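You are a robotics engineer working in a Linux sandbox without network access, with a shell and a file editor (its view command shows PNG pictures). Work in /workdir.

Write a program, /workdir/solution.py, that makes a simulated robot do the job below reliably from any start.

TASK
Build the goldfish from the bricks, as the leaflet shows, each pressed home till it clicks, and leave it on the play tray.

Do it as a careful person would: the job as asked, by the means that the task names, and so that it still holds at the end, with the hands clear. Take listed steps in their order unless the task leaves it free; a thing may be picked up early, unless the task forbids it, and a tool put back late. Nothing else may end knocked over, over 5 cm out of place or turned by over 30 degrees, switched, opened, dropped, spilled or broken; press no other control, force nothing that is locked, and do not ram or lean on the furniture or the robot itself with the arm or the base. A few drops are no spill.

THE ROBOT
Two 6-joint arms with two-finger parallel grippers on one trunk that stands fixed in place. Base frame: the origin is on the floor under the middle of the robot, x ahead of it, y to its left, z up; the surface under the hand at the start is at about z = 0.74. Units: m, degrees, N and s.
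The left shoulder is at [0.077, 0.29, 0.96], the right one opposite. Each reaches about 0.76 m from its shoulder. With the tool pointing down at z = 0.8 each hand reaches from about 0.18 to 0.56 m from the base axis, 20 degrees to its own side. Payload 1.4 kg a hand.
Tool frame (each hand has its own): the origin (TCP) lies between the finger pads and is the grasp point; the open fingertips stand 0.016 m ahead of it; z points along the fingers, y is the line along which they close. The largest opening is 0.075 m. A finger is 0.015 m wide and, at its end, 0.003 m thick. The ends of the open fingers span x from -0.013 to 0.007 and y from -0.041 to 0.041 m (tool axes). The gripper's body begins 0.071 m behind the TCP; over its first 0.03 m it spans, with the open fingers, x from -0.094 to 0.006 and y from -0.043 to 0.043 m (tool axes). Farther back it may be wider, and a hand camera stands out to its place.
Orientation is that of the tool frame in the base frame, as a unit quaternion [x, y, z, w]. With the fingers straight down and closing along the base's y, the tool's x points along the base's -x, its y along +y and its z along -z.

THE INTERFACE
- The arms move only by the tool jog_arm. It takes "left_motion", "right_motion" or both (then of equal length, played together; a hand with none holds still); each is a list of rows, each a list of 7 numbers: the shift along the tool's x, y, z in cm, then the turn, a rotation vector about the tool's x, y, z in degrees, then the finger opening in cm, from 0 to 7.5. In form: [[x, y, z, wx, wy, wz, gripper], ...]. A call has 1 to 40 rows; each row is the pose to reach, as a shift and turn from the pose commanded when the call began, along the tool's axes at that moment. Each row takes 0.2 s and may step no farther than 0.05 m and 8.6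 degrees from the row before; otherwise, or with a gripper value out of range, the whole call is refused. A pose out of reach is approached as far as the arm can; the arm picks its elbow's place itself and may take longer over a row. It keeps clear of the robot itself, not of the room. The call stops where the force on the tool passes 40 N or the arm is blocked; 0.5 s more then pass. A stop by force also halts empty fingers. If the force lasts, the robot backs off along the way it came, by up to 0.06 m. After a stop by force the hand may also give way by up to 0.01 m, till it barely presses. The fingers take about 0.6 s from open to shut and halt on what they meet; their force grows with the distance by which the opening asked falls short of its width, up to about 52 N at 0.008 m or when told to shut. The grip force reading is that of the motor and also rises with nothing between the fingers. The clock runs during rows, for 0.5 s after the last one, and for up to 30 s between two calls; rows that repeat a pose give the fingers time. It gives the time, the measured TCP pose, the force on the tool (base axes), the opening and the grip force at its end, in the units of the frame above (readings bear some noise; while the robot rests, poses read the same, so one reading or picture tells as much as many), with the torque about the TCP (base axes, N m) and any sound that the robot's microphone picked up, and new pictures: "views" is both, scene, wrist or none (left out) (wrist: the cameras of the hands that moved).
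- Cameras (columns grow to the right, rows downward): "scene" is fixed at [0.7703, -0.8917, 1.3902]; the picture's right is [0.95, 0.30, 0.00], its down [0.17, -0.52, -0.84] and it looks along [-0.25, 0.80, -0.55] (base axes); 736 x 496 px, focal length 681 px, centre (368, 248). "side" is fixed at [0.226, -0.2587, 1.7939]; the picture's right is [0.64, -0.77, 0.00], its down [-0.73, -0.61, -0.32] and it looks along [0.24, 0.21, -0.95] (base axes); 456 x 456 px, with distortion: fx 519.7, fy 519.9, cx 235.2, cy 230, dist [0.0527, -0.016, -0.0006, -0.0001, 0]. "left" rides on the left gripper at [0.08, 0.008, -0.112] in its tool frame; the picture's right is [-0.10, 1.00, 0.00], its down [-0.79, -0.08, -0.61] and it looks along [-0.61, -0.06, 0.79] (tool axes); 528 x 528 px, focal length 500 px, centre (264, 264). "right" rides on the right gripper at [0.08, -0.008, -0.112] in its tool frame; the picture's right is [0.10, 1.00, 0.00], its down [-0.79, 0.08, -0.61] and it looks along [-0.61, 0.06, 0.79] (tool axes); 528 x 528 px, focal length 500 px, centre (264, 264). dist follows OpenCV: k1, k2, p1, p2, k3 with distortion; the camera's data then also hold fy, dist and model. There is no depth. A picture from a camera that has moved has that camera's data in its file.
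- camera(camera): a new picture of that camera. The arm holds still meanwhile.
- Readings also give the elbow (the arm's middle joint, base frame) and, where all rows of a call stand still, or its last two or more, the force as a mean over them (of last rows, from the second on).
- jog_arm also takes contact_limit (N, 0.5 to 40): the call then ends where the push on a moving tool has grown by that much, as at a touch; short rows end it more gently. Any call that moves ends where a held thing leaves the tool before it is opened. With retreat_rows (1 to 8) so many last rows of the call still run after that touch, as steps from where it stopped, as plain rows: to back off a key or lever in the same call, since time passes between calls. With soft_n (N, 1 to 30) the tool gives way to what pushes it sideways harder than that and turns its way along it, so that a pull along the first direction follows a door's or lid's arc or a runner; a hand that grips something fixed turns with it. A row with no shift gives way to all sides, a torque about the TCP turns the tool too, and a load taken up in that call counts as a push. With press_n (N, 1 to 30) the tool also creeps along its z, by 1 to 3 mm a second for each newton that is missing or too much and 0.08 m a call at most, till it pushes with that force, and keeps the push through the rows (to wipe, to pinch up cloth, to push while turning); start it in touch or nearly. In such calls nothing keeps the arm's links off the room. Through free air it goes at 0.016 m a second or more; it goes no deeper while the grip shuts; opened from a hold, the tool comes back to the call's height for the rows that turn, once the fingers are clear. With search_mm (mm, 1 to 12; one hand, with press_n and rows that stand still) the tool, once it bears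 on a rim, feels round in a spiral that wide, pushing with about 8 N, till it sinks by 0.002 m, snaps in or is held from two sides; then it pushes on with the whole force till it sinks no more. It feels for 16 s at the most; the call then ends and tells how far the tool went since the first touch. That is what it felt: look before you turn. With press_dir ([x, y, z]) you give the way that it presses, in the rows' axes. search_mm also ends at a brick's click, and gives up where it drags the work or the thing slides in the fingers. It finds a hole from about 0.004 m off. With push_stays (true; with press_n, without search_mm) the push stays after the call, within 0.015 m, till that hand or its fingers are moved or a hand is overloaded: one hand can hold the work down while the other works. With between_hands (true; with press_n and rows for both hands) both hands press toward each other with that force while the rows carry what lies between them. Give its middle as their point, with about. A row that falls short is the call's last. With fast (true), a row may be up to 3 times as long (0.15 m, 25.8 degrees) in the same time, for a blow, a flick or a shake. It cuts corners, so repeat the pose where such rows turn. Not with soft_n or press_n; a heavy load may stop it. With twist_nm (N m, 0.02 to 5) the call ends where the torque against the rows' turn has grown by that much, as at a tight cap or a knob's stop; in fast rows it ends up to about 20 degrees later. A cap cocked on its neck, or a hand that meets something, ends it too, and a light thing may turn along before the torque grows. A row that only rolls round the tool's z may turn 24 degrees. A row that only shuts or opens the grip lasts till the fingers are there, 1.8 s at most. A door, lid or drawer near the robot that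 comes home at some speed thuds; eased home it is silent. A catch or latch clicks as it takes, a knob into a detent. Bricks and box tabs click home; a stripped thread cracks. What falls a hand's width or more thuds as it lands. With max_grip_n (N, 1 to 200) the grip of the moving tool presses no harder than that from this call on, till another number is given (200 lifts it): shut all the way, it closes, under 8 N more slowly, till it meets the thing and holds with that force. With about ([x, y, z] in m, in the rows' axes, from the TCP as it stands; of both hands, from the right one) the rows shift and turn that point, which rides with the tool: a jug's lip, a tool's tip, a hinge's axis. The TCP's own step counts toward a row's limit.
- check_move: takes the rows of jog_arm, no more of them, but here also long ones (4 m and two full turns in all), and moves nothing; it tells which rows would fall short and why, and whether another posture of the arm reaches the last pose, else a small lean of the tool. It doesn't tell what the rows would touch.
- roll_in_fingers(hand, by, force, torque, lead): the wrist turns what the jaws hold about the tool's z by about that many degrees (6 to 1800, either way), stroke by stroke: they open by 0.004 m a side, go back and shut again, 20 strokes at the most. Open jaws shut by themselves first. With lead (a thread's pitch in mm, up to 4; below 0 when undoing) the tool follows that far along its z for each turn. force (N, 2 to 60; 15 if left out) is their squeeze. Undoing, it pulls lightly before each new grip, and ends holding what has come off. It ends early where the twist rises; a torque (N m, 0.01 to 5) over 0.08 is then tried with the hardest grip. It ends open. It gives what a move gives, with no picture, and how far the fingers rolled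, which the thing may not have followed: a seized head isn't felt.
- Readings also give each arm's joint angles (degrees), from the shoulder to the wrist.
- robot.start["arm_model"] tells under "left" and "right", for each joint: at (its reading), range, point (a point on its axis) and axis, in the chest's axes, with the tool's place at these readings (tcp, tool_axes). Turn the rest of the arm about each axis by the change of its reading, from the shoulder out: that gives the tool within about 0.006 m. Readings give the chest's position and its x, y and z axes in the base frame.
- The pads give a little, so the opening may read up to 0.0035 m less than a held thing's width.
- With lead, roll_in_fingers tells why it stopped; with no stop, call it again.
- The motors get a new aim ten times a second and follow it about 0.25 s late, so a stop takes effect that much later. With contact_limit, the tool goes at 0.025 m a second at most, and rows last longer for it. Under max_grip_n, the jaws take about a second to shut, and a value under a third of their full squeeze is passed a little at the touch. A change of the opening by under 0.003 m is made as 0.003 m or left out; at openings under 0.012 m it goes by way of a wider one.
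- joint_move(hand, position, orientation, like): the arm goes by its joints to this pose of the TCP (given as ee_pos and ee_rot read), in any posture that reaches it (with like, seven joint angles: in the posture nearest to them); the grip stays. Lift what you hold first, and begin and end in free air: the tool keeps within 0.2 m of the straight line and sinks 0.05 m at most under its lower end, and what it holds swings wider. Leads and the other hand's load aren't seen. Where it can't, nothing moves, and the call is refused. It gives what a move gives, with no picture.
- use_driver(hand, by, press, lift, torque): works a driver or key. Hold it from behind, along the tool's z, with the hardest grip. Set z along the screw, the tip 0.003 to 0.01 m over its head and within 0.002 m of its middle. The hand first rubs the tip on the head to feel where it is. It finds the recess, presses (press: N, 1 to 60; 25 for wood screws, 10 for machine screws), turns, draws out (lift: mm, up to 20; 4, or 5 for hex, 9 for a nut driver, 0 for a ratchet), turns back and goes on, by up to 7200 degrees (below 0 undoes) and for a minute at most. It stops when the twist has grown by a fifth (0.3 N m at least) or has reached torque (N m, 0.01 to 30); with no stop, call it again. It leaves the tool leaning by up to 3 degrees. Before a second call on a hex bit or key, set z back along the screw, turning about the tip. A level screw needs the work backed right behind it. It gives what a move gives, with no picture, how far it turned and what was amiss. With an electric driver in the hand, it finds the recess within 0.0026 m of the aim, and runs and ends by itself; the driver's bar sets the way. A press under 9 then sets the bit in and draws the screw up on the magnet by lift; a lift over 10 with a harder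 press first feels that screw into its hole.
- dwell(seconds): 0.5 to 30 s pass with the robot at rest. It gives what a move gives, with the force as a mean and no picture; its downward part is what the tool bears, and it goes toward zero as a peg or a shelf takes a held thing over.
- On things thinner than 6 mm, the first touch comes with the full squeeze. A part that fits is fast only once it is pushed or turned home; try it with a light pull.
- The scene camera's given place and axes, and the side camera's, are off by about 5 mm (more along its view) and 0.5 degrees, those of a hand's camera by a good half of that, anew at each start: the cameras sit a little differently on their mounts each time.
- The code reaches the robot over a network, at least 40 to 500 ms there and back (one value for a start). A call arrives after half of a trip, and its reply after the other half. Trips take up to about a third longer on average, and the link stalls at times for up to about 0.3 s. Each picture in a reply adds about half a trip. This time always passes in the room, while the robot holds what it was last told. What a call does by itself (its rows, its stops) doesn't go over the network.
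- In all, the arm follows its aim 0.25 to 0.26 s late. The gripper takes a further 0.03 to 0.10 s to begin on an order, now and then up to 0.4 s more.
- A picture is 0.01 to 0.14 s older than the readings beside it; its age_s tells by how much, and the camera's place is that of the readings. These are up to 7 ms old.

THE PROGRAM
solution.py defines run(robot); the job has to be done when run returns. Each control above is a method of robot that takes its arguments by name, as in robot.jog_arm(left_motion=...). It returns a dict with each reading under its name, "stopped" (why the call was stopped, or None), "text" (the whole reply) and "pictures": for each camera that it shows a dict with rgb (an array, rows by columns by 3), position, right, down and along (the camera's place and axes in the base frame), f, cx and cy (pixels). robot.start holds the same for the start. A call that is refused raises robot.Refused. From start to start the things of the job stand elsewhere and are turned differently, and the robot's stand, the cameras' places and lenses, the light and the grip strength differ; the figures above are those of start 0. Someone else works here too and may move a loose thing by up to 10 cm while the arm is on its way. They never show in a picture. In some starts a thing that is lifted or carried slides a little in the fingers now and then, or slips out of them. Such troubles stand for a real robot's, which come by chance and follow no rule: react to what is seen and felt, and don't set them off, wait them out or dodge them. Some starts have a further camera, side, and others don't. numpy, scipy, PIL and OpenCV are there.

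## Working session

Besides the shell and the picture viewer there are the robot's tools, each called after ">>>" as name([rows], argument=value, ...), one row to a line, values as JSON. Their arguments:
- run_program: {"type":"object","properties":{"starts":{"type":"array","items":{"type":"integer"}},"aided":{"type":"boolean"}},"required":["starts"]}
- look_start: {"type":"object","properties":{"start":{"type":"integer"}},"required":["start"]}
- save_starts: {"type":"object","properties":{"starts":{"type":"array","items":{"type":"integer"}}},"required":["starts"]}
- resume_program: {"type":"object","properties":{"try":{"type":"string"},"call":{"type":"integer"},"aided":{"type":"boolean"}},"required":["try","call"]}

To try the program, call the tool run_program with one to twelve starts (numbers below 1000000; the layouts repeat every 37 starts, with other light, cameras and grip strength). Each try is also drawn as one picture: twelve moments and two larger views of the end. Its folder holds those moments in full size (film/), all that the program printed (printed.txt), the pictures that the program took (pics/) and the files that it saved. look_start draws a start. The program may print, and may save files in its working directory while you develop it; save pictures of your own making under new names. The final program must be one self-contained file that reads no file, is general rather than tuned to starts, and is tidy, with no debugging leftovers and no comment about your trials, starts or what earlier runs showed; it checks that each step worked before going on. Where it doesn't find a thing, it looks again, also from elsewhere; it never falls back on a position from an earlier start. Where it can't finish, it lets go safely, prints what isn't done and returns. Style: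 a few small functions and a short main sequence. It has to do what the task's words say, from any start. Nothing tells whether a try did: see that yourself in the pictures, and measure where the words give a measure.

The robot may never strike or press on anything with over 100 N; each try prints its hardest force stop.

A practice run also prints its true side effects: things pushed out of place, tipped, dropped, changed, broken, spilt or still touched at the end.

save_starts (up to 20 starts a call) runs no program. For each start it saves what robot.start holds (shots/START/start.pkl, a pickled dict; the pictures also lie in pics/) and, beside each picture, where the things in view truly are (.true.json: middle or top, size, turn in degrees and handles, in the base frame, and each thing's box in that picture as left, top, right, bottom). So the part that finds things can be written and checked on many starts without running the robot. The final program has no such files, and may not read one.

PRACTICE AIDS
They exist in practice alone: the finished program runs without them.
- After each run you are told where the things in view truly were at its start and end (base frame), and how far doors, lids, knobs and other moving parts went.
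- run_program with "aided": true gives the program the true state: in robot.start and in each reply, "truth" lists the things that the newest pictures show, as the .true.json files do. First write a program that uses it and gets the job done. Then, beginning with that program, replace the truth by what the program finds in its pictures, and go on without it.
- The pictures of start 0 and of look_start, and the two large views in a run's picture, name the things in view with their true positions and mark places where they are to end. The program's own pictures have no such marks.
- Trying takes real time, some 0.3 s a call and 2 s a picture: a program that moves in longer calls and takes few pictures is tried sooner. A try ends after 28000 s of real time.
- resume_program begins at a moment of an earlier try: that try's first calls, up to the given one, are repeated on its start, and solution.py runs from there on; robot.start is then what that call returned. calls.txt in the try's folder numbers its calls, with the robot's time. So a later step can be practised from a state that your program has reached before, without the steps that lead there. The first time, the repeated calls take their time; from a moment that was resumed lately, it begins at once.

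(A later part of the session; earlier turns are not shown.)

```bash
cd /workdir && ls && ls src dev | head -150 && cat build.sh && wc -l src/*.py solution.py && cat src/z_main.py
```

```text
build.sh
dev
pics
runs
shots
solution.py
src
start0
dev:
arm0.py
c_arm_old.py
common.py
drop.py
e1.py
e10.py
e11.py
e12.py
e13.out
e13.py
e14.py
e15.py
e16.py
e17.py
e18.py
e19.py
e2.pkl
e2.py
e20.py
e21.py
e22.py
e23.py
e24.py
e25.py
e26.py
e3.py
e30.py
e31.py
e32.py
e33.py
e34.py
e35.py
e36.py
e37.py
e4.py
e40.py
e41.py
e42.py
e43.py
e44.py
e45.py
e46.py
e47.py
e48.py
e49.py
e5.py
e50.py
e51.py
e52.py
e53.py
e54.py
e55.py
e56.py
e57.py
e58.py
e59.py
e6.py
e60.py
e61.py
e62.py
e63.py
e7.py
e70.py
e71.py
e72.py
e73.py
e74.py
e75.py
e76.py
e77.py
e78.py
e8.py
e9.py
ed.py
kin.py
leaf.pkl
lg.py
lint.py
m1.py
m10.py
m2.py
m3.py
m4.py
m5.py
m6.py
m7.py
m8.py
m9.pkl
m9.py
m_0.png
m_1.png
m_2.png
mkset.py
mounts.pkl
o0
o1
p1.py
p2.py
p20.py
p21.py
p22.py
p23.py
p24.py
p25.py
p26.py
p27.py
p28.py
resume.py
s1.log
s2.log
short.py
show.py
solution.py
solution_019_full.py
src_015
src_016
src_017
src_018
src_019
stray_577.pkl
stray_578.pkl
stray_580.pkl
stray_581.pkl
stray_582.pkl
stray_583.pkl
stray_584.pkl
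stray_585.pkl
stray_lab.pkl
sumr.py
tap.py
tr.sh
trace.py
ts.sh
up_a.pkl
up_b.pkl
v.png
v0.png
v1.png
v2.png
views.pkl
vis0.py
x0.py
x1.py
x2.py
x3.py
x4.py
x5.py
x6.py
x7.py
#!/bin/sh
# usage: build.sh [extra dev files]   -> solution.py ; dev/solution.py is the plain build for offline tests
cd /workdir; cat src/a_geom.py src/b_vision.py src/b2_find.py src/c_arm.py $(ls src/[d-z]*.py 2>/dev/null) > dev/solution.py; cat dev/solution.py "$@" > solution.py
   207 src/a_geom.py
   234 src/b2_find.py
   175 src/b_vision.py
   227 src/c_arm.py
   296 src/d_plan.py
    75 src/e_scene.py
   192 src/f_job.py
   190 src/g_handle.py
   255 src/h_seat.py
   112 src/z_main.py
  1963 solution.py
  3926 total


# ---------------------------------------------------------------- the job

PATIENCE, LONGEST = 12, 7200


def fetch(job, step):
    """Picks up the step's brick with a grip that suits its seat, moving it elsewhere first if need be."""
    scene = job.scene
    bricks = [brick for brick in scene.loose if brick.shape is step.shape]
    if not bricks:
        raise Trouble(f"no loose {step.shape.name} is to be seen")
    brick = min(bricks, key=lambda brick: (not brick.astray(), direct_costs(scene, step, brick.pose).min()))
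    for _ in range(4):
        job.spot = brick.pose[:3, 3]
        route = lean_of(brick.pose) < 20 and direct_route(scene, step, brick, brick.pose)
        if route:
            grip = route[1]
            return take(job, brick, route, lambda tool: grip.by_stud or step.suits(tool, grip.width))
        route, stop = (None, None) if brick.astray() else detour(scene, step, brick)
        step.balks += not (route or brick.astray())
        if not route and (brick.astray() or step.balks > 1):
            route = rescue_route(scene, brick) or make_room(job, brick)
        if not route:
            scene.loose = [other for other in scene.loose if norm((other.pose - brick.pose)[:3, 3]) > 0.09]
            raise Trouble(f"the {step.shape.name} can't be fetched from where it seems to lie")
        arm = take(job, brick, route)
        brick = put_down(scene, arm, parking_place(scene, arm) if stop is None else stop)
    raise Trouble(f"the {step.shape.name} can't be brought to its seat")


def lay_out(job):
    if not job.scene.loose:
        survey(job)
    shift_plate(job)


def add_brick(job, step):
    if step in job.left_to_do():
        if min(seat_costs(arm, step, job.scene.base).min() for arm in job.arms) > 6:
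            shift_plate(job)
        arm = fetch(job, step)
        Seating(job.scene, arm, step).finish()
        job.scene.built.append((step.shape, step.place))
        let_go(job.scene, arm)
    make_fast(job)


def free_hand(job):
    """Lifts the hand clear, finds the model anew and sets down what the hand holds."""
    scene, arm = job.scene, job.arm
    if arm.load and arm.width() > 0.004:
        arm.move(raised(arm.tool(), 0.03))
    else:
        let_go(scene, arm)
    try:
        locate_model(job, arm)
    finally:
        if arm.load:
            put_down(scene, arm, parking_place(scene, arm))


def recover(job, doubtful):
    """Frees the hand and finds things anew. Only a brick that stays missing or in doubt is taken to have tumbled."""
    near, job.arm.adrift = [job.arm.tool()[:3, 3], job.spot], True
    free_hand(job)
    job.scene.loose = [brick for brick in job.scene.loose if not brick.astray()]
    if missing(job, 0):
        survey(job, near)
    for shape in set(job.wanted()[:1]) & set(missing(job, 0.7 * doubtful)):
        survey(job, near, shape)
    shift_plate(job)


def persist(job, action, *details):
    """Carries an action out, starting over after each setback; tells whether it worked in the end."""
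    for setbacks in range(PATIENCE):
        if job.arm.reply['clock'] > LONGEST:
            break
        try:
            if setbacks and job.ready:
                recover(job, doubtful=setbacks % 2 == 0)
            action(job, *details)
            return True
        except (Trouble, job.robot.Refused) as trouble:
            print(f"Setback: {trouble}")
    return False


def withdraw(job):
    """Sets down what is still held and takes the hand away from the work."""
    for _ in range(3):
        with suppress(Trouble, job.robot.Refused):
            if job.arm.load or job.arm.opening == 0:
                free_hand(job)
            return travel(job.scene, job.arm, resting(job.arm.hand), WIDEST, look=False)


def run(robot):
    job = Job(robot)
    going = persist(job, prepare) and persist(job, lay_out)
    while going and job.left_to_do():
        going = persist(job, add_brick, job.next_step())
    if job.scene:
        withdraw(job)
    if job.left_to_do():
        print("Not done; still to be fitted:", ', '.join(shape.name for shape in job.wanted()))
    elif job.unclicked() > 0:
        print(f"All bricks are in place, but {job.unclicked()} of them weren't heard to click.")
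    else:
        print("The goldfish is built.")
```

```bash
cd /workdir && python dev/lint.py; ls runs 2>/dev/null | tail; ls -d */ 
```

```text
unused local spins pose
unused local fit depths
unused local fit eye
unused local calibrate opening
unused local accounted edges
unused local tumbled count
unused local detect_stray eye
unused local detect_stray ray
unused local cast_about edges
unused local play back
unused local hand_points shut
unused local hand_points wide
unused local hand_points thick
unused local hidden_share things
unused local hidden_share cameras
unused local hidden_share spot
unused local odd_grips width
unused local odd_grips futile
unused local __init__ flanks
unused local __init__ level
unused local direct_costs sources
unused local direct_costs fussy
unused local detour costs
unused local detour blind
unused local detour fetch
unused local rescue_route costs
unused local tamping_route spot
unused local tamping_route tools
unused local tamping_route costs
unused local plate_route tools
unused local plate_route costs
unused local workload lying
unused local workload step
unused local workload arm
unused local things without
unused local things model
unused local free_places things
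unused local free_places disc
unused local plate_places rim
unused local plate_places yaw
unused local next_step earlier
unused local travel level
unused local missing least
unused local missing sure
unused local note_bricks colour
unused local note_stray base
unused local note_stray merit
unused local lambda tool
unused local lambda tool
unused local let_go tool
unused local let_go near
unused local come_near shift
unused attrs {'__init__', 'length'}
unknown attrs {'uniform', 'camera', 'joint_move', 'Refused', 'default_rng', 'jog_arm', 'reduceat', 'start'}
long 490 121
long 492 121
long 499 121
long 544 121
long 568 121
long 915 123
long 1092 121
long 1166 123
long 1349 122
long 1552 122
long 1556 122
028_start574
029_start572
030_start577
030_start578
030_start580
030_start581
030_start582
030_start583
030_start584
030_start585
dev/
pics/
runs/
shots/
src/
start0/
```

```bash
cd /workdir && cat src/e_scene.py src/f_job.py
```

```text
# ---------------------------------------------------------------- what is where

EASEL_LEAN = np.tan(np.radians(27))


class Scene:
    """The arms, the tray, the base plate with what is built on it, and the loose bricks."""

    def __init__(self, arms, tray, base):
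        self.arms, self.tray, self.base = arms, tray, base
        self.built, self.loose, self.merit = alone(BASE), [], 0.6

    def merge(self, seen, wanted):
        """Keeps, of the known and the newly seen bricks, the surest ones that the wanted shapes allow."""
        bricks, self.loose = sorted(self.loose + seen, key=lambda brick: -brick.score), []
        for brick in bricks:
            middle = apply(brick.pose, brick.shape.middle)
            twins = [norm((known.pose - brick.pose)[:3, 3]) for known in self.loose if known.shape is brick.shape]
            if len(twins) < wanted.count(brick.shape) and min(twins, default=1) > 0.025 \
                    and self.within_reach(middle) and clear_of(self.things(), middle[None], 0.002):
                self.loose.append(brick)

    def within_reach(self, point):
        along, beyond, height = apply(inv(self.tray), point)
        return abs(along) < TRAY_HALF[0] + 0.12 and -TRAY_HALF[1] - 0.15 < beyond < TRAY_HALF[1] + 0.01 and height > -0.008

    def things(self, without=None, model=True):
        return [(brick.shape, brick.pose) for brick in self.loose if brick is not without] \
            + [(shape, self.base @ place) for shape, place in self.built if model]

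    def clear(self, points, without=None, model=True, grow=0.0):
        """Whether the points keep off the table, the bricks and the leaflet that leans behind the tray."""
        _, beyond, height = apply(inv(self.tray), points).T
        return height.min() > -0.006 and (beyond - height * EASEL_LEAN).max() < TRAY_HALF[1] + 0.012 \
            and clear_of(self.things(without, model), points, grow)

    def room_for(self, grip, pose, without=None, model=True):
        return self.clear(apply(pose @ grip.pose, hand_points(grip.width, grip.wide, 0.002)), without, model)

    def unhidden(self, points, cameras):
        """By camera position and point, whether the line of sight misses what is built."""
        seen = np.ones((len(cameras), len(points)), bool)
        for shape, place in self.built[1:]:
            spots, eyes = (apply(inv(self.base @ place), positions) for positions in (points, cameras))
            for number in np.flatnonzero(norm(spots, axis=1) < 0.14):
                seen[:, number] &= ~shape.hides(eyes, spots[number], 0.004)
        return seen

    def on_tray(self, points, margin):
        return (np.abs(apply(inv(self.tray), points)[:, :2]) < TRAY_HALF - margin).all()

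    def free_places(self, brick, yaws):
        """Poses on the tray where the brick could lie, turned any way, and a cost for those that are cramped."""
        radius, things = norm(brick.shape.extent[:2]), self.things(brick)
        ends = TRAY_HALF - radius - 0.022
        spots = apply(self.tray, np.mgrid[-1:1:25j, -1:1:9j, 0:1].reshape(3, -1).T * (*ends, 0))
        disc = np.vstack([circle(0, 0, 0.003, share * radius + 0.008, 16)[:, :3] for share in (0, 0.5, 1)])
        spots = [spot for spot in spots if clear_of(things, spot + disc, 0.003)]
        poses = np.reshape([flat(*spot[:2], TRAY_TOP, yaw) for spot in spots for yaw in yaws], (-1, 4, 4))
        return poses, np.repeat([not clear_of(things, spot + disc, 0.013) for spot in spots], len(yaws))

    def plate_places(self, needed):
        """Poses to which the base plate can slide straight over the tray, with the model off the needed points."""
        rim = BASE.edges[BASE.edges[:, 2] == 0][::4, :3] + 0.003 * UP
        loose = self.things(model=False)
        for along, across, yaw in product(np.arange(-9, 10) * 0.02, np.arange(-12, 13) * 0.012, range(-30, 31, 10)):
            shift = self.tray[:3, :2] @ (along, across)
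            way = [flat(*self.base[:3, 3] + share * shift, yaw_of(self.base) + share * yaw)
                   for share in (1, 0.75, 0.5, 0.25)[:3 + (norm(shift) > 0.12)]]
            if self.on_tray(apply(way[0], BASE.corners), 0.018) \
                    and clear_of(self.built, apply(inv(way[0]), needed), 0.012) \
                    and clear_of(loose, np.vstack([apply(pose, rim) for pose in way]), 0.016):
                yield way[0]


# ---------------------------------------------------------------- moving about and looking around

SURE = 0.42


class Job:
    """The robot's two arms, of which one works at a time, and what they know of the table."""

    def __init__(self, robot):
        self.robot, self.arms = robot, [Arm(robot, hand) for hand in HANDS]
        self.steps = [Step(*part, LEAFLET[:number]) for number, part in enumerate(LEAFLET)]
        self.scene, self.arm, self.chance = None, self.arms[0], np.random.default_rng(0)
        self.ready, self.excused, self.spot = False, 0, np.zeros(3)

    def done(self):
        return self.steps[:len(self.scene.built) - 1 if self.scene else 0]

    def left_to_do(self):
        return self.steps[len(self.done()):]

    def wanted(self):
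        return [step.shape for step in self.left_to_do()]

    def unclicked(self):
        """How many of the bricks that are built in weren't heard to click, or have popped loose since."""
        return len(self.done()) - sum(arm.clicks for arm in self.arms)

    def next_step(self):
        """The leaflet leaves the order of the eyes free, so the one that is easier to fit last goes last."""
        number, earlier = len(self.done()), self.scene.built[1:]
        if self.wanted()[:2] == [EYE, EYE]:
            pairs = [(Step(*a, earlier), Step(*b, earlier + [a])) for a, b in permutations(LEAFLET[number:number + 2])]
            self.steps[number:number + 2] = min(pairs, key=lambda pair: min(
                seat_costs(arm, pair[1], self.scene.base).min() for arm in self.arms))
        return self.steps[number]

    def use(self, arm):
        """Changes to this arm. A stop of the other one may have shifted its commanded pose meanwhile."""
        if arm is not self.arm:
            travel(self.scene, self.arm, resting(self.arm.hand), look=False)
            self.arm, arm.adrift = arm, True
        return arm

    def overview(self):
        return View(self.robot.camera(camera='scene')['pictures']['scene'])


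def resting(hand, aside=50):
    bearing = aside if hand == 'left' else -aside
    return frame(pointing(bearing, 0), ROOT[hand] + turn('z', bearing) @ (0.23, 0, 0))


def travel(scene, arm, goal, opening=None, look=True):
    """Takes the hand up, across and down to the goal, no higher than what stands in the way demands."""
    if arm.adrift:
        arm.reset()
    start, points = arm.tool(), hand_points(0.0, WIDEST, 0.0)
    if arm.load:
        points = np.vstack([points, apply(arm.load.pose, arm.load.shape.edges[::3, :3])])
    for level in np.arange(min(start[2, 3], goal[2, 3]), 1.0, 0.012).tolist() + [1.0]:
        way = [arm.joints_for(raised(pose, max(level - pose[2, 3], 0))) for pose in (start, goal)]
        if all(scene.clear(apply(arm.tool(joints), points), grow=0.011) for joints in between(arm.hand, *way, 0.014)):
            break
    path = [joints for joints, pose in zip(way, (start, goal)) if level > pose[2, 3] + 0.002]
    arm.glide(path + [arm.joints_for(goal)], opening, look)
    short = untwist(inv(forward(arm.hand, arm.command)) @ arm.reading())
    if norm(short[:3]) > 0.025 or norm(short[3:]) > 0.1:
        arm.adrift = True
        raise Trouble(f"the {arm.hand} arm didn't get where it was sent")


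@cache
def lookouts(hand):
    """Tool poses well above the bricks from which the hand's camera sees the table."""
    grid = product(range(-60, 61, 12), (0.16, 0.22, 0.28, 0.34, 0.4, 0.46), (-0.065, -0.015), range(-60, 61, 30),
                   (-15, 0, 15, 30))
    poses = np.array([frame(pointing(bearing + aside, tilt), ROOT[hand] + turn('z', bearing) @ (out, 0, height))
                      for bearing, out, height, aside, tilt in grid])
    return poses[(leeway(hand, poses) > 0.8) & (inverse(hand, poses)[:, 1] > -10)]


def overlook(job, points, weights, arms):
    """The view from a lookout, seldom the same, that shows much of the weighted points; also how well it shows each."""
    options = []
    for arm in arms:
        poses = lookouts(arm.hand)
        blank, into = View(job.robot.start['pictures'][arm.hand]), inv(poses @ arm.mount)
        blank.cover_hand(arm.mount, arm.width() if arm.load else WIDEST)
        local = points @ into[:, :3, :3].transpose(0, 2, 1) + into[:, None, :3, 3]
        window = cv2.distanceTransform(blank.free, cv2.DIST_L2, 3)
        margin = sample(window, blank.pixels(local)) * local[..., 2] / blank.focal
        shown = np.interp(margin, [0.006, 0.028], [0, 1]) * np.interp(norm(local, axis=2), [0.34, 0.56], [1, 0])
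        shown *= job.scene.unhidden(points, (poses @ CAMERA)[:, :3])
        worth = shown @ weights * job.chance.uniform(0.85, 1, len(poses)) * (1 if arm is job.arm else 0.7)
        best = next(number for number in np.argsort(-worth)
                    if job.scene.clear(apply(raised(poses[number], -0.03), hand_points(0.0, WIDEST, 0.0))))
        options.append((worth[best], arm, poses[best], shown[best]))
    _, arm, pose, shown = max(options, key=lambda option: option[0])
    travel(job.scene, job.use(arm), pose, None if arm.load else WIDEST)
    return arm.view(), shown


def locate_model(job, arm):
    """Finds the base plate with this arm's camera, helped by the fixed one, and levels the arm on it."""
    scene = job.scene
    for _ in range(5):
        studs = apply(scene.base, np.insert(BASE.studs, 2, PLATE, 1))
        view, _ = overlook(job, studs, np.ones(len(studs)), [arm])
        pose, merit = find_model(view, scene.tray, scene.built, scene.base, arm.carried())
        if merit > SURE and lean_of(pose) < 10:
            unmoved = not job.ready and abs(yaw_of(inv(scene.base) @ pose)) < 7
            scene.base = arm.level(pose, yaw_of(scene.base) if unmoved else None)
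            return scene.base
        view = job.overview()
        pose, merit = find_model(view, scene.tray, scene.built, scene.base)
        scene.base = view.grounded(pose) if merit > 0.25 else scene.base
    raise Trouble("the base plate isn't to be seen")


def missing(job, least):
    """The shapes of which too few loose bricks are known with at least this score."""
    sure = [brick.shape for brick in job.scene.loose if brick.score > least]
    return [shape for shape in dict.fromkeys(job.wanted()) if sure.count(shape) < job.wanted().count(shape)]


def note_bricks(job, view):
    """Adds the loose bricks that a picture shows upright on the table to what is known."""
    scene, masks = job.scene, colour_masks(view, job.scene.tray)
    for shape, place in scene.built[1:]:
        masks[shape.colour] &= 1 - silhouette(view, apply(scene.base @ place, shape.edges[:, :3]), 10)
    seen = [Brick(brick.shape, on_table(brick.pose), brick.score) for colour, mask in masks.items()
            for brick in detect(view, mask, [shape for shape in dict.fromkeys(job.wanted()) if shape.colour == colour])]
    scene.merge([brick for brick in seen if clear_of([(BASE, scene.base)], brick.pose[None, :3, 3], 0.004)], job.wanted())


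def note_stray(job, view, shape):
    """Looks in a picture for a brick that may have fallen over or onto something."""
    scene, masks = job.scene, colour_masks(view, job.scene.tray)
    base, merit = fit_model(view, masks, scene.built, scene.base)
    things = [(other, (base if merit > SURE else scene.base) @ place) for other, place in scene.built] \
        + [(brick.shape, fit(view, alone(brick.shape), brick.pose, HELD, reach=20)[0])
           for brick in scene.loose if brick.score > 0.7 or brick.shape is not shape]
    scene.merge(list(detect_stray(view, masks[shape.colour], shape, things)), job.wanted())


def survey(job, near=(), stray=None):
    """Looks over the tray and around it, first near the given points, until all bricks or the stray one are found."""
    grid = np.mgrid[-0.42:0.42:29j, -0.27:0.12:14j, 0:1].reshape(3, -1).T
    points, weights = apply(job.scene.tray, grid), np.where((np.abs(grid[:, :2]) < TRAY_HALF).all(1), 1, 0.04)
    if near:
        weights = np.sqrt(weights) * sum(np.exp(-norm((points - spot)[:, :2], axis=1) / 0.05) for spot in near)
    for count in range(14):
        view, shown = overlook(job, points, weights, job.arms)
        weights *= 1 - 0.85 * shown
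        note_bricks(job, view)
        if stray in missing(job, 0.7):
            note_stray(job, view, stray)
        if not any(stray in (shape, None) for shape in missing(job, 0.7 - 0.012 * count)):
            return


def find_work(job):
    """The tray and the base plate as the fixed camera shows them; if it doesn't, the arms turn out of its way."""
    view = View(job.robot.start['pictures']['scene'])
    for aside, least in ((50, 1), (100, 1), (25, 0.9), (75, 0.8), (50, 0.7)):
        tray, clear = find_tray(view)
        base, merit = find_model(view, tray, alone(BASE), tray)
        if min(clear / 0.48, merit / 0.28) > least:
            return tray, view.grounded(base)
        for arm in job.arms:
            arm.glide([arm.joints_for(resting(arm.hand, aside))])
        view = job.overview()
    raise Trouble("the tray with the base plate isn't to be seen")


def prepare(job):
    """Finds the cameras' places on the hands, the tray and the base plate, and makes both arms agree on that."""
    for arm in job.arms:
        first = calibrate(View(job.robot.start['pictures'][arm.hand]), Arm(job.robot, arm.hand).reading(), WIDEST)
        arm.reset()
        arm.glide([arm.joints_for(resting(arm.hand))], WIDEST, look=True)
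        second = calibrate(View(arm.reply['pictures'][arm.hand]), arm.reading(), arm.width())
        arm.mount = max(first, second, key=merit_of)[0]
    scene = job.scene = Scene(job.arms, *find_work(job))
    fixed, left, right = [scene.base[:3, 3]] + [locate_model(job, arm)[:3, 3] for arm in job.arms]
    apart, shift = ((gap if norm(gap) < 0.04 else 0 * gap) for gap in (right - left, left - fixed))
    job.arms[0].offset += apart / 2
    job.arms[1].offset -= apart / 2
    scene.base, scene.tray = frame(pos=-apart / 2) @ scene.base, frame(pos=shift + apart / 2) @ scene.tray
    job.ready = True
```

```bash
cd /workdir && cat src/g_handle.py src/h_seat.py
```

```text
# ---------------------------------------------------------------- taking and putting down

def see_brick(scene, view, brick, pose, wide):
    """Where a loose brick lies that is expected near a pose, in plain view or partly behind other things."""
    shape, masks, things = brick.shape, colour_masks(view, scene.tray), scene.things(brick)
    around = [(other, frame(pos=(pose - brick.pose)[:3, 3]) @ place) for other, place in things]
    doubt, reach = (LOOSE, 90) if brick.astray() else (LYING, 55)
    for others in ([], around):
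        if wide:
            seen, merit = fit_brick(view, shape, pose, doubt, others, reach=reach, yaws=range(-8, 9, 4), depths=DEPTHS)
        else:
            seen, merit = fit(view, alone(shape), pose, doubt, others, reach=20)
        least = 0.36 if likeness(view, masks, alone(shape), seen, others) > 0 else 1 if others else SURE
        if merit > least and clear_of(things, apply(seen, shape.middle[None])):
            return seen
    if not wide and hidden_share(around, shape, pose, view.pose[None, :3, 3]) > 0.4:
        return pose
    raise Trouble(f"the {shape.name} isn't where it was")


def see_load(arm, view, others=()):
    """Measures how the held brick sits in the fingers; it may have slid or turned there."""
    load, parts = arm.load, alone(arm.load.shape)
    pose, merit = fit(view, parts, arm.tool() @ load.pose, HELD, others, reach=12)
    if merit < 0.85 * load.score:
        guesses = [arm.tool() @ frame(turn('y', angle)) @ load.pose for angle in range(-24, 25, 8)]
        hits = [(pose, merit)] + [fit(view, parts, guess, LOOSE, others, 35, depths=DEPTHS) for guess in guesses]
        pose, merit = fit_brick(view, load.shape, max(hits, key=merit_of)[0], HELD, others)
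    if merit < 0.3 or arm.width() < 0.004:
        raise Trouble(f"the {load.shape.name} isn't seen in the fingers")
    load.pose, load.score = inv(arm.tool()) @ pose, merit
    return pose


def follow_load(arm, view, others):
    """Like `see_load`; but the distance from the camera, which is hard to see, changes only as far as a slide shows."""
    load, pose = arm.load, arm.tool() @ arm.load.pose
    sight = frame(view.pose[:3, :3], apply(pose, load.shape.height * UP))
    seen, merit = fit(view, [(load.shape, inv(sight) @ pose)], sight, ACROSS_SIGHT, others, reach=8)
    if merit < 0.88 * load.score or norm((seen - sight)[:3, 3]) > 0.0005:
        seen, ray = see_load(arm, view, others) @ inv(pose) @ sight, unit((sight - view.pose)[:3, 3])
        moved = (seen - sight)[:3, 3]
        limit = 2 * norm(np.cross(moved, ray))
        seen[:3, 3] += ray * (np.clip(moved @ ray, -limit, limit) - moved @ ray)
    load.pose, load.score = inv(arm.tool()) @ seen @ inv(sight) @ pose, max(load.score * 0.97, (merit + load.score) / 2)
    return arm.tool() @ load.pose


def see_model(scene, view, others=(), guesses=()):
    """Where the base plate is: near one of the guesses, near its last pose, or anywhere else in the picture."""
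    pose, merit, masks = None, 0.0, colour_masks(view, scene.tray)
    for guess in [*guesses, scene.base]:
        pose, merit = max((pose, merit), fit_model(view, masks, scene.built, guess, others), key=merit_of)
        if merit > 0.9 * scene.merit:
            break
    else:
        found, better = find_model(view, scene.tray, scene.built, [*guesses, scene.base][0], others)
        pose, merit = (found, better) if better > 1.1 * merit else (pose, merit)
    if merit < SURE and (merit < 0.34 or likeness(view, masks, scene.built, pose, others, fuss=5) <= 0):
        raise Trouble("the base plate isn't where it was")
    scene.merit = merit
    return pose


def straddle(scene, arm, grip, pose, see, good=lambda tool: True):
    """Brings the open fingers round a thing, again if they don't stand well; returns its pose."""
    travel(scene, arm, raised(pose @ grip.approach, 0.04), grip.wide)
    pose, bias = see(arm.view(), pose, True), np.zeros(3)
    for attempt in range(6):
        goal = frame(pos=bias) @ squared(pose) @ grip.approach
        arm.move(*[raised(arm.tool(), 0.025)] * (attempt > 0), raised(goal, 0.022), goal, look=True)
        pose = see(arm.view(), pose, False)
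        miss = (pose @ grip.approach - arm.tool())[:3, 3]
        slack = 0.0015 + 0.0004 * attempt
        if norm(miss[:2]) < 2 * slack and -slack < miss[2] < 0.004 and (good(inv(pose) @ arm.tool()) or attempt > 3):
            return pose
        bias = np.clip(bias + 0.6 * miss, -0.004, 0.004)
    raise Trouble("the fingers didn't get round the brick")


def feel_for_stud(arm):
    """Centres an eye between the fingers, raises them till they can close over its body, and rests them on that."""
    start = arm.tool()
    for rise in (0.008, 0.014):
        if arm.grip(0.013) < 0.0138:
            break
        arm.grip(0.022)
        arm.move(raised(start, rise))
    out, _, up = arm.axes() @ (start - arm.tool())[:3, 3]
    arm.opening = 0.013
    arm.bear(apply(arm.tool(), FINGERTIP * UP), (out, up - 0.002), (0, -1.5))


def take(job, brick, route, good=lambda tool: True):
    """Picks a loose brick up. `good` tells whether a tool pose, in the brick's axes, will do."""
    scene, (arm, grip, source) = job.scene, route
    grip.wear(grips(brick.shape))
    try:
        brick.pose = straddle(scene, job.use(arm), grip, source,
                              lambda view, pose, wide: see_brick(scene, view, brick, pose, wide), good)
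    finally:
        scene.loose.remove(brick)
    if grip.by_stud:
        feel_for_stud(arm)
    if not -0.004 < arm.grip(0) - grip.width < 0.002:
        raise Trouble(f"the {brick.shape.name} wasn't gripped squarely")
    load = arm.load = Brick(brick.shape, inv(grip.pose) if grip.by_stud else inv(arm.tool()) @ brick.pose, 0.55)
    arm.glide([arm.joints_for(raised(arm.tool(), 0.03))], look=True)
    see_load(arm, arm.view())
    if grip.by_stud:
        ray = (load.pose - arm.mount)[:3, 3]
        load.pose[:3, 3] -= ray * ((grip.pose @ load.pose)[2, 3] + 0.0004) / (grip.pose[2, :3] @ ray)
    return arm


def let_go(scene, arm):
    """Opens the fingers as far as there is room and lifts the hand clear."""
    width, tool = arm.width(), arm.tool()
    near = [(shape, pose) for shape, pose in scene.things() if shape is not BASE]
    room = [gap for gap in (0.014, 0.009)
            if clear_of(near, apply(tool, hand_points(width + 0.005, width + gap, 0.0)))]
    arm.load = None
    arm.grip(width + max(room + [0.005]))
    arm.move(raised(arm.tool(), 0.035), look=True)


def put_down(scene, arm, pose):
    """Sets the held brick down on the tray at this pose."""
    travel(scene, arm, raised(pose @ inv(arm.load.pose), 0.03))
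    with suppress(Trouble):
        see_load(arm, arm.view())
    arm.move(raised(pose @ inv(arm.load.pose), -0.004))
    brick = Brick(*arm.carried()[0])
    let_go(scene, arm)
    leant = lean_of(brick.pose) > 5
    brick.pose = on_table(see_brick(scene, arm.view(), brick, on_table(brick.pose) if leant else brick.pose, leant))
    scene.loose.append(brick)
    return brick


def reach_model(job, arm, grip):
    """Brings the fingers to a place on the base plate or on what is built."""
    scene = job.scene
    scene.base = straddle(scene, job.use(arm), grip, scene.base, lambda view, pose, _: see_model(scene, view, (), [pose]))


def shift_plate(job, needed=np.empty((0, 3))):
    """Slides the base plate over the tray, off the needed points, or if the arms can work on it much better elsewhere."""
    scene, work = job.scene, workload(job.scene, job.left_to_do())
    turns = 2 if len(scene.built) == 1 else 1
    scene.base = min(spins(BASE, scene.base)[:turns], key=work)
    now = np.inf if len(needed) else work(scene.base)
    places = sorted(((min(map(work, spins(BASE, pose)[:turns])) + 60 * norm((pose - scene.base)[:2, 3]), pose)
                     for pose in scene.plate_places(needed)), key=lambda place: place[0])
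    for cost, target in places[:30]:
        route = cost < now - 4 - len(job.done()) / 2 and plate_route(scene, target)
        if route:
            break
    else:
        return
    arm, grip = route
    grip.wear(plate_grips())
    reach_model(job, arm, grip)
    arm.grip(0)
    held = inv(arm.tool()) @ scene.base
    way = [flat(*(scene.base + share * (target - scene.base))[:3, 3],
                yaw_of(scene.base) + share * wrap(yaw_of(target) - yaw_of(scene.base))) for share in (0, 0.5, 1)]
    arm.move(*[raised(pose, 0.004) @ inv(held) for pose in way], raised(target, -0.003) @ inv(held))
    scene.base = arm.tool() @ held
    arm.grip(arm.width() + 0.005)
    arm.move(raised(arm.tool(), 0.035), look=True)
    scene.base = min(spins(BASE, see_model(scene, arm.view()))[:turns], key=work)


def make_room(job, brick):
    """Moves away what keeps the hand from a brick; returns a route for picking that up, or None."""
    scene, route = job.scene, rescue_route(Scene(job.arms, job.scene.tray, np.eye(4)), brick)
    if not route:
        return None
    needed = apply(brick.pose @ route[1].pose, hand_points(route[1].width, route[1].wide, 0.002))
    for other in list(scene.loose):
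        route = other is not brick and not clear_of([(other.shape, other.pose)], needed) and rescue_route(scene, other)
        if route:
            arm = take(job, other, route)
            put_down(scene, arm, parking_place(scene, arm))
    if not clear_of(scene.built, apply(inv(scene.base), needed)):
        shift_plate(job, needed)
    return rescue_route(scene, brick)


# ---------------------------------------------------------------- seating a brick

BLOOM = np.array([0.0003, 0.0003, 0])  # A bright brick seems to lie a little beyond its place.
AIMS = np.array([0, 0, 0, 0.3, -0.3, 0, 0.6, -0.6]) / 1000


class Seating:
    """Brings the held brick onto its studs.

    The arm is exact only across its own plane. So the brick is lined up that way in the air, set on the studs
    a little short of its seat, and drawn along the plane until it sinks in.
    """

    def __init__(self, scene, arm, step):
        self.scene, self.arm, self.step = scene, arm, step
        self.depths, self.contact, self.clicks, self.engaged = [0.0], [], arm.clicks, False
        self.aim, self.drift, self.urge = 0.0, 0.0, 0
        self.span = norm(step.studs - step.centre, axis=1).max()
        self.over = max(place[2, 3] + shape.height for shape, place in step.near) + 0.018
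        self.force = 9 + 2.2 * len(step.studs)

    def tool_at(self, shift):
        return frame(pos=shift) @ self.scene.base @ self.step.place @ inv(self.arm.load.pose)

    def find_seat(self):
        """Hovers over the seat. Rows of studs look alike, so the hand steps aside till an end of the plate shows."""
        arm, scene = self.arm, self.scene
        for aside, lead in ((0, 0.012), (0.035, 0.009), (0.07, 0.006), (-0.04, 0.006), (0.1, 0.005)):
            tool = self.tool_at((self.over + abs(aside)) * UP)
            travel(scene, arm, frame(pos=aside * unit(tool[:3, 0] * (1, 1, 0))) @ tool)
            view = arm.view()
            base, masks = see_model(scene, view, arm.carried()), colour_masks(view, scene.tray)
            here, *beside = (likeness(view, masks, scene.built, base @ hop, arm.carried()) for hop in HOPS)
            if here > max(beside) + lead and scene.merit > SURE and lean_of(base) < 8:
                scene.base = arm.level(base)
                break
        else:
            raise Trouble("the seat isn't to be made out")
        if leeway(arm.hand, arm.as_read(self.tool_at(0.01 * UP))) < 0.2:
            raise Trouble("the seat is out of reach with this grip")
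        if norm((self.tool_at(self.over * UP) - arm.tool())[:3, 3]) > 0.025:
            travel(scene, arm, self.tool_at(self.over * UP))

    def look(self, afresh=False):
        """Finds the brick and its seat. A touch bends the arm, so the plate's pose is kept only from free air."""
        arm, scene, view = self.arm, self.scene, self.arm.view()
        guesses = [arm.tool() @ pose for pose in self.contact]
        base = see_model(scene, view, arm.carried(), guesses)
        moves = [(base - guess)[:3] @ self.step.place[:, 3] @ base[:3, :2] for guess in guesses + [scene.base]]
        if (np.abs(moves) > (0.012, 0.02)).any(1).all():
            raise Trouble("the base plate has moved")
        others = [(shape, base @ place) for shape, place in scene.built[1:]]
        self.brick = follow_load(arm, view, others)
        self.seat, self.ray = base @ self.step.place, unit((self.brick - view.pose)[:3, 3])
        if afresh:
            # Over the pale tray a brick looks too far off, over the dark plate too near, unless it is black.
            seen = fit(view, alone(self.step.shape), self.brick, HELD, others)[0]
            self.depths = [0.55 * (seen - self.brick)[:3, 3] @ self.ray - 0.0006 * (self.step.shape is EYE)]
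        self.measure()
        self.contact = [inv(arm.tool()) @ base] * int(self.gap < STUD_HEIGHT + 0.001)
        scene.base = scene.base if self.contact else base

    def measure(self):
        """The brick against its seat: outward, across, up, the turn, and the gap at its lowest stud."""
        self.depth = np.median(self.depths[-3:])
        self.shift = frame(pos=self.ray * (self.depth - BLOOM * (self.step.shape is not EYE)))
        brick, centre = self.shift @ self.brick, self.step.centre
        self.point, self.turned = apply(brick, centre), yaw_of(inv(self.seat) @ brick)
        self.miss = self.point - apply(self.seat, centre)
        self.out, self.across, self.up = self.arm.axes() @ self.miss
        self.gap = apply(inv(self.seat) @ brick, self.step.studs)[:, 2].min()

    def feel_depth(self, most=0.0025):
        """Resting on the studs, and not on a plate beside them, the brick's height is known, and so its distance."""
        off, clearances = self.gap - STUD_HEIGHT, self.step.ways @ self.seat[:3, :3].T @ self.miss
        ledge = self.step.shape.height == PLATE and (clearances < 0.0015).any()
        if norm(self.miss[:2]) > 0.0011 and -most < off < (0.001 if ledge else most):
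            self.depths += [self.depth - off / self.ray[2]] * (2 if off < 0 else 1)
            self.measure()

    def caught(self):
        return norm(self.miss[:2]) < 0.0015 and self.gap < STUD_HEIGHT - 0.0004

    def come_near(self):
        self.away = self.seat[:3, :3] @ self.step.ways.sum(0)
        self.side = 1 if self.arm.axes()[0] @ self.away > 0 else -1
        shift = 0.003 * self.away + 0.002 * self.side * self.arm.axes()[0]
        heights = [self.over - 0.004] * int(self.up > self.over - 0.012) + [0.011]
        self.arm.move(*[self.tool_at(shift + height * UP) for height in heights], look=True)
        self.look()

    def sound(self):
        """Rests the brick on the studs well off its seat and its neighbours, only to feel its distance."""
        self.come_near()
        for shift in ((0.003 * self.side - self.out, STUD_HEIGHT - 0.002 - self.up), (0, 0)):
            self.arm.bear(self.point, shift, (0, -5))
            self.look()
            self.feel_depth(0.004)
        self.back_off()

    def line_up(self):
        """In the air, nudges shoulder and wrist joints, each only if what it mainly governs is off."""
        for count in range(9):
            errors = np.array([self.up - 0.009, self.out - 0.0025 * self.side,
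                               self.across + self.drift - self.aim, self.turned])
            fine = 0.00022 + 0.00003 * count
            off = np.abs(errors) > (0.0035 if errors[0] < 0 else 0.007, 0.0025 if self.away.any() else 0.006, fine,
                                    np.degrees(fine / (self.span + 1e-6)))
            if not off.any():
                return True
            rates, joints, turns = self.arm.rates(self.point), np.array([1, 3, 4, 5])[off], np.zeros(6)
            turns[joints] = np.linalg.solve(rates[np.ix_(np.array([2, 0, 1, 5])[off], joints)], -errors[off])
            sides = np.where(self.arm.axes() @ self.away @ rates[:3] > 0, 1, -1)
            sides[1] = -1
            self.arm.nudge(turns, sides)
            self.look()
        return False

    def draw_in(self):
        """Sets the brick on the studs, draws it over its seat and presses where it seems to sink in."""
        self.arm.bear(self.point, (0.0018 * self.side - self.out, STUD_HEIGHT - 0.001 - self.up), (0, -3.5))
        way, pull, passes, before, tried = -self.side, 0.9, 0, np.inf, np.inf
        for _ in range(10):
            self.look()
            self.feel_depth()
            stuck = abs(self.out - before) < max(0.0003, abs(before) / 2)
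            close = abs(self.out) < np.interp(pull * stuck, [1.3, 1.8, 2.7], [0.0003, 0.0007, 0.0015])
            if (self.caught() or close and abs(self.across) < 0.001) and abs(self.out - tried) > 0.0002:
                if self.press_home():
                    return True
                tried = self.out
            if way * self.out > 0.0007:
                way, passes = -way, passes + 1
            astray = abs(self.across + self.drift / 2 - self.aim) > 0.0007 + abs(self.drift) / 2
            if astray or self.gap > STUD_HEIGHT + 0.0018 or passes > 1 or pull > 3:
                return False
            before, pull = self.out, pull + 0.45 * stuck
            self.arm.bear(self.point, (way * max(0.0003 - way * self.out, 0.0003), 0), (way * pull, -4))
        return False

    def press(self, force, lean=(0, 0, 0)):
        """Presses the brick down in the middle of its studs, or off that by `lean`; tells whether it has clicked."""
        self.arm.press(self.seat @ inv(self.shift @ self.brick) @ self.arm.tool(),
                       self.point + self.seat[:3, :3] @ lean, min(force, 2 * self.force, 32))
        self.look()
        return self.arm.clicks > self.clicks

    def press_home(self):
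        """Presses, harder as long as the brick is on its way down, and rocks it for its click; tells if it is down."""
        for count in range(4):
            self.engaged = True
            clicked = self.press(self.force + self.urge + 4 * count) and (
                norm(np.cross(self.miss, self.ray)) < 0.001 or norm(self.miss[:2]) < 0.0025 and self.up < 0.0015)
            down = clicked or (self.caught() and self.up < 0.0015)
            self.engaged = down or self.gap < STUD_HEIGHT - 0.0009
            if clicked or (down and count) or not self.engaged:
                break
        for force, lean in product((28, 32), self.step.leans):
            clicked = clicked or (down and self.press(force, lean))
        self.urge += 2
        self.arm.relax()
        return down

    def back_off(self):
        """Lifts the brick off the studs, farther if the arm hangs back; tells whether it came free."""
        start, rise = self.arm.tool(), max(0.014 - self.up, 0.003)
        for extra in (0, 0.005, 0.01):
            self.arm.move(raised(start, rise + extra), look=True)
            self.look()
            if not self.contact or (self.arm.tool() - start)[2, 3] > 0.7 * rise:
                break
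        self.engaged &= bool(self.contact)
        return not self.contact

    def attempt(self):
        """One go at the seat. If it fails, the next allows for how far the brick drifted aside on the studs."""
        self.come_near()
        if self.line_up():
            across, depth = self.across, self.depth
            if self.draw_in():
                return True
            drift = self.across - across - (self.depth - depth) * self.ray @ self.arm.axes()[1]
            self.drift = 0.3 * self.drift + 0.5 * np.clip(drift, -0.001, 0.001)
        puzzled = abs(self.gap - STUD_HEIGHT) > 0.001
        if not self.back_off():
            self.arm.move(self.tool_at(self.up * UP), look=True)
            self.look()
            return self.press_home() or self.caught()
        if puzzled:
            self.sound()
        return False

    def finish(self):
        """Ends with the brick on its studs, as a rule all the way down. One that may stick there isn't pulled up."""
        self.find_seat()
        self.look(afresh=self.arm.width() > 2.5 * STUD_RADIUS)
        try:
            for self.aim in AIMS:
                if self.attempt():
                    return
            raise Trouble(f"the {self.step.shape.name} didn't go onto its studs")
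        except Trouble:
            if not (self.engaged or self.caught()):
                raise


def tamp(job, spot, width):
    """Presses the model down at a spot, harder each time, till no click is missing; tells whether it could."""
    route, before = tamping_route(job.scene, spot, width), job.unclicked()
    if not route:
        return False
    arm, grip = route
    reach_model(job, arm, grip)
    if width:
        arm.grip(0)
    else:
        out, _, up = arm.axes() @ (job.scene.base @ grip.pose - arm.tool())[:3, 3]
        arm.bear(apply(arm.tool(), FINGERTIP * UP), (out, up - 0.002), (0, -3))
    tool, firm = arm.tool(), bears_hard_push(spot)
    for force in (7, 14, 22, 29, 35)[:5 if firm else 4 if spot[0] > 0 else 2]:
        if job.unclicked() > job.excused and (firm or job.unclicked() <= before):
            arm.press(tool, apply(tool, FINGERTIP * UP), force)
    arm.relax()
    if width:
        arm.grip(grip.wide)
    arm.move(raised(arm.tool(), 0.035), look=True)
    return True


def check_latest(job):
    """Unless its click was heard, the latest brick counts as built in only while it shows at its seat."""
    scene, view = job.scene, job.arm.view()
    scene.base = see_model(scene, view)
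    *others, (shape, seat_pose) = [(shape, scene.base @ place) for shape, place in scene.built[1:]]
    pose, merit = fit(view, alone(shape), seat_pose, HELD, others, reach=8)
    off = norm(np.cross(apply(pose - seat_pose, shape.middle), unit((pose - view.pose)[:3, 3])))
    if job.unclicked() > job.excused and merit and (merit < 0.42 or off > 0.002):
        scene.built.pop()
        raise Trouble(f"the {shape.name} hasn't stayed on its studs")


def make_fast(job):
    """Presses on the latest bricks while clicks are missing; those that stay away get a longer try at the end."""
    check_latest(job)
    presses = [press for step in reversed(job.done()) for press in step.presses]
    job.excused, presses, most = (job.excused, presses, 4) if job.left_to_do() else (0, presses * 2, 14)
    tamped = 0
    for spot, width in presses:
        if job.unclicked() > job.excused and tamped < most and tamp(job, spot, width):
            tamped += 1
            if tamped == 1:
                check_latest(job)
    job.excused = job.unclicked()
```

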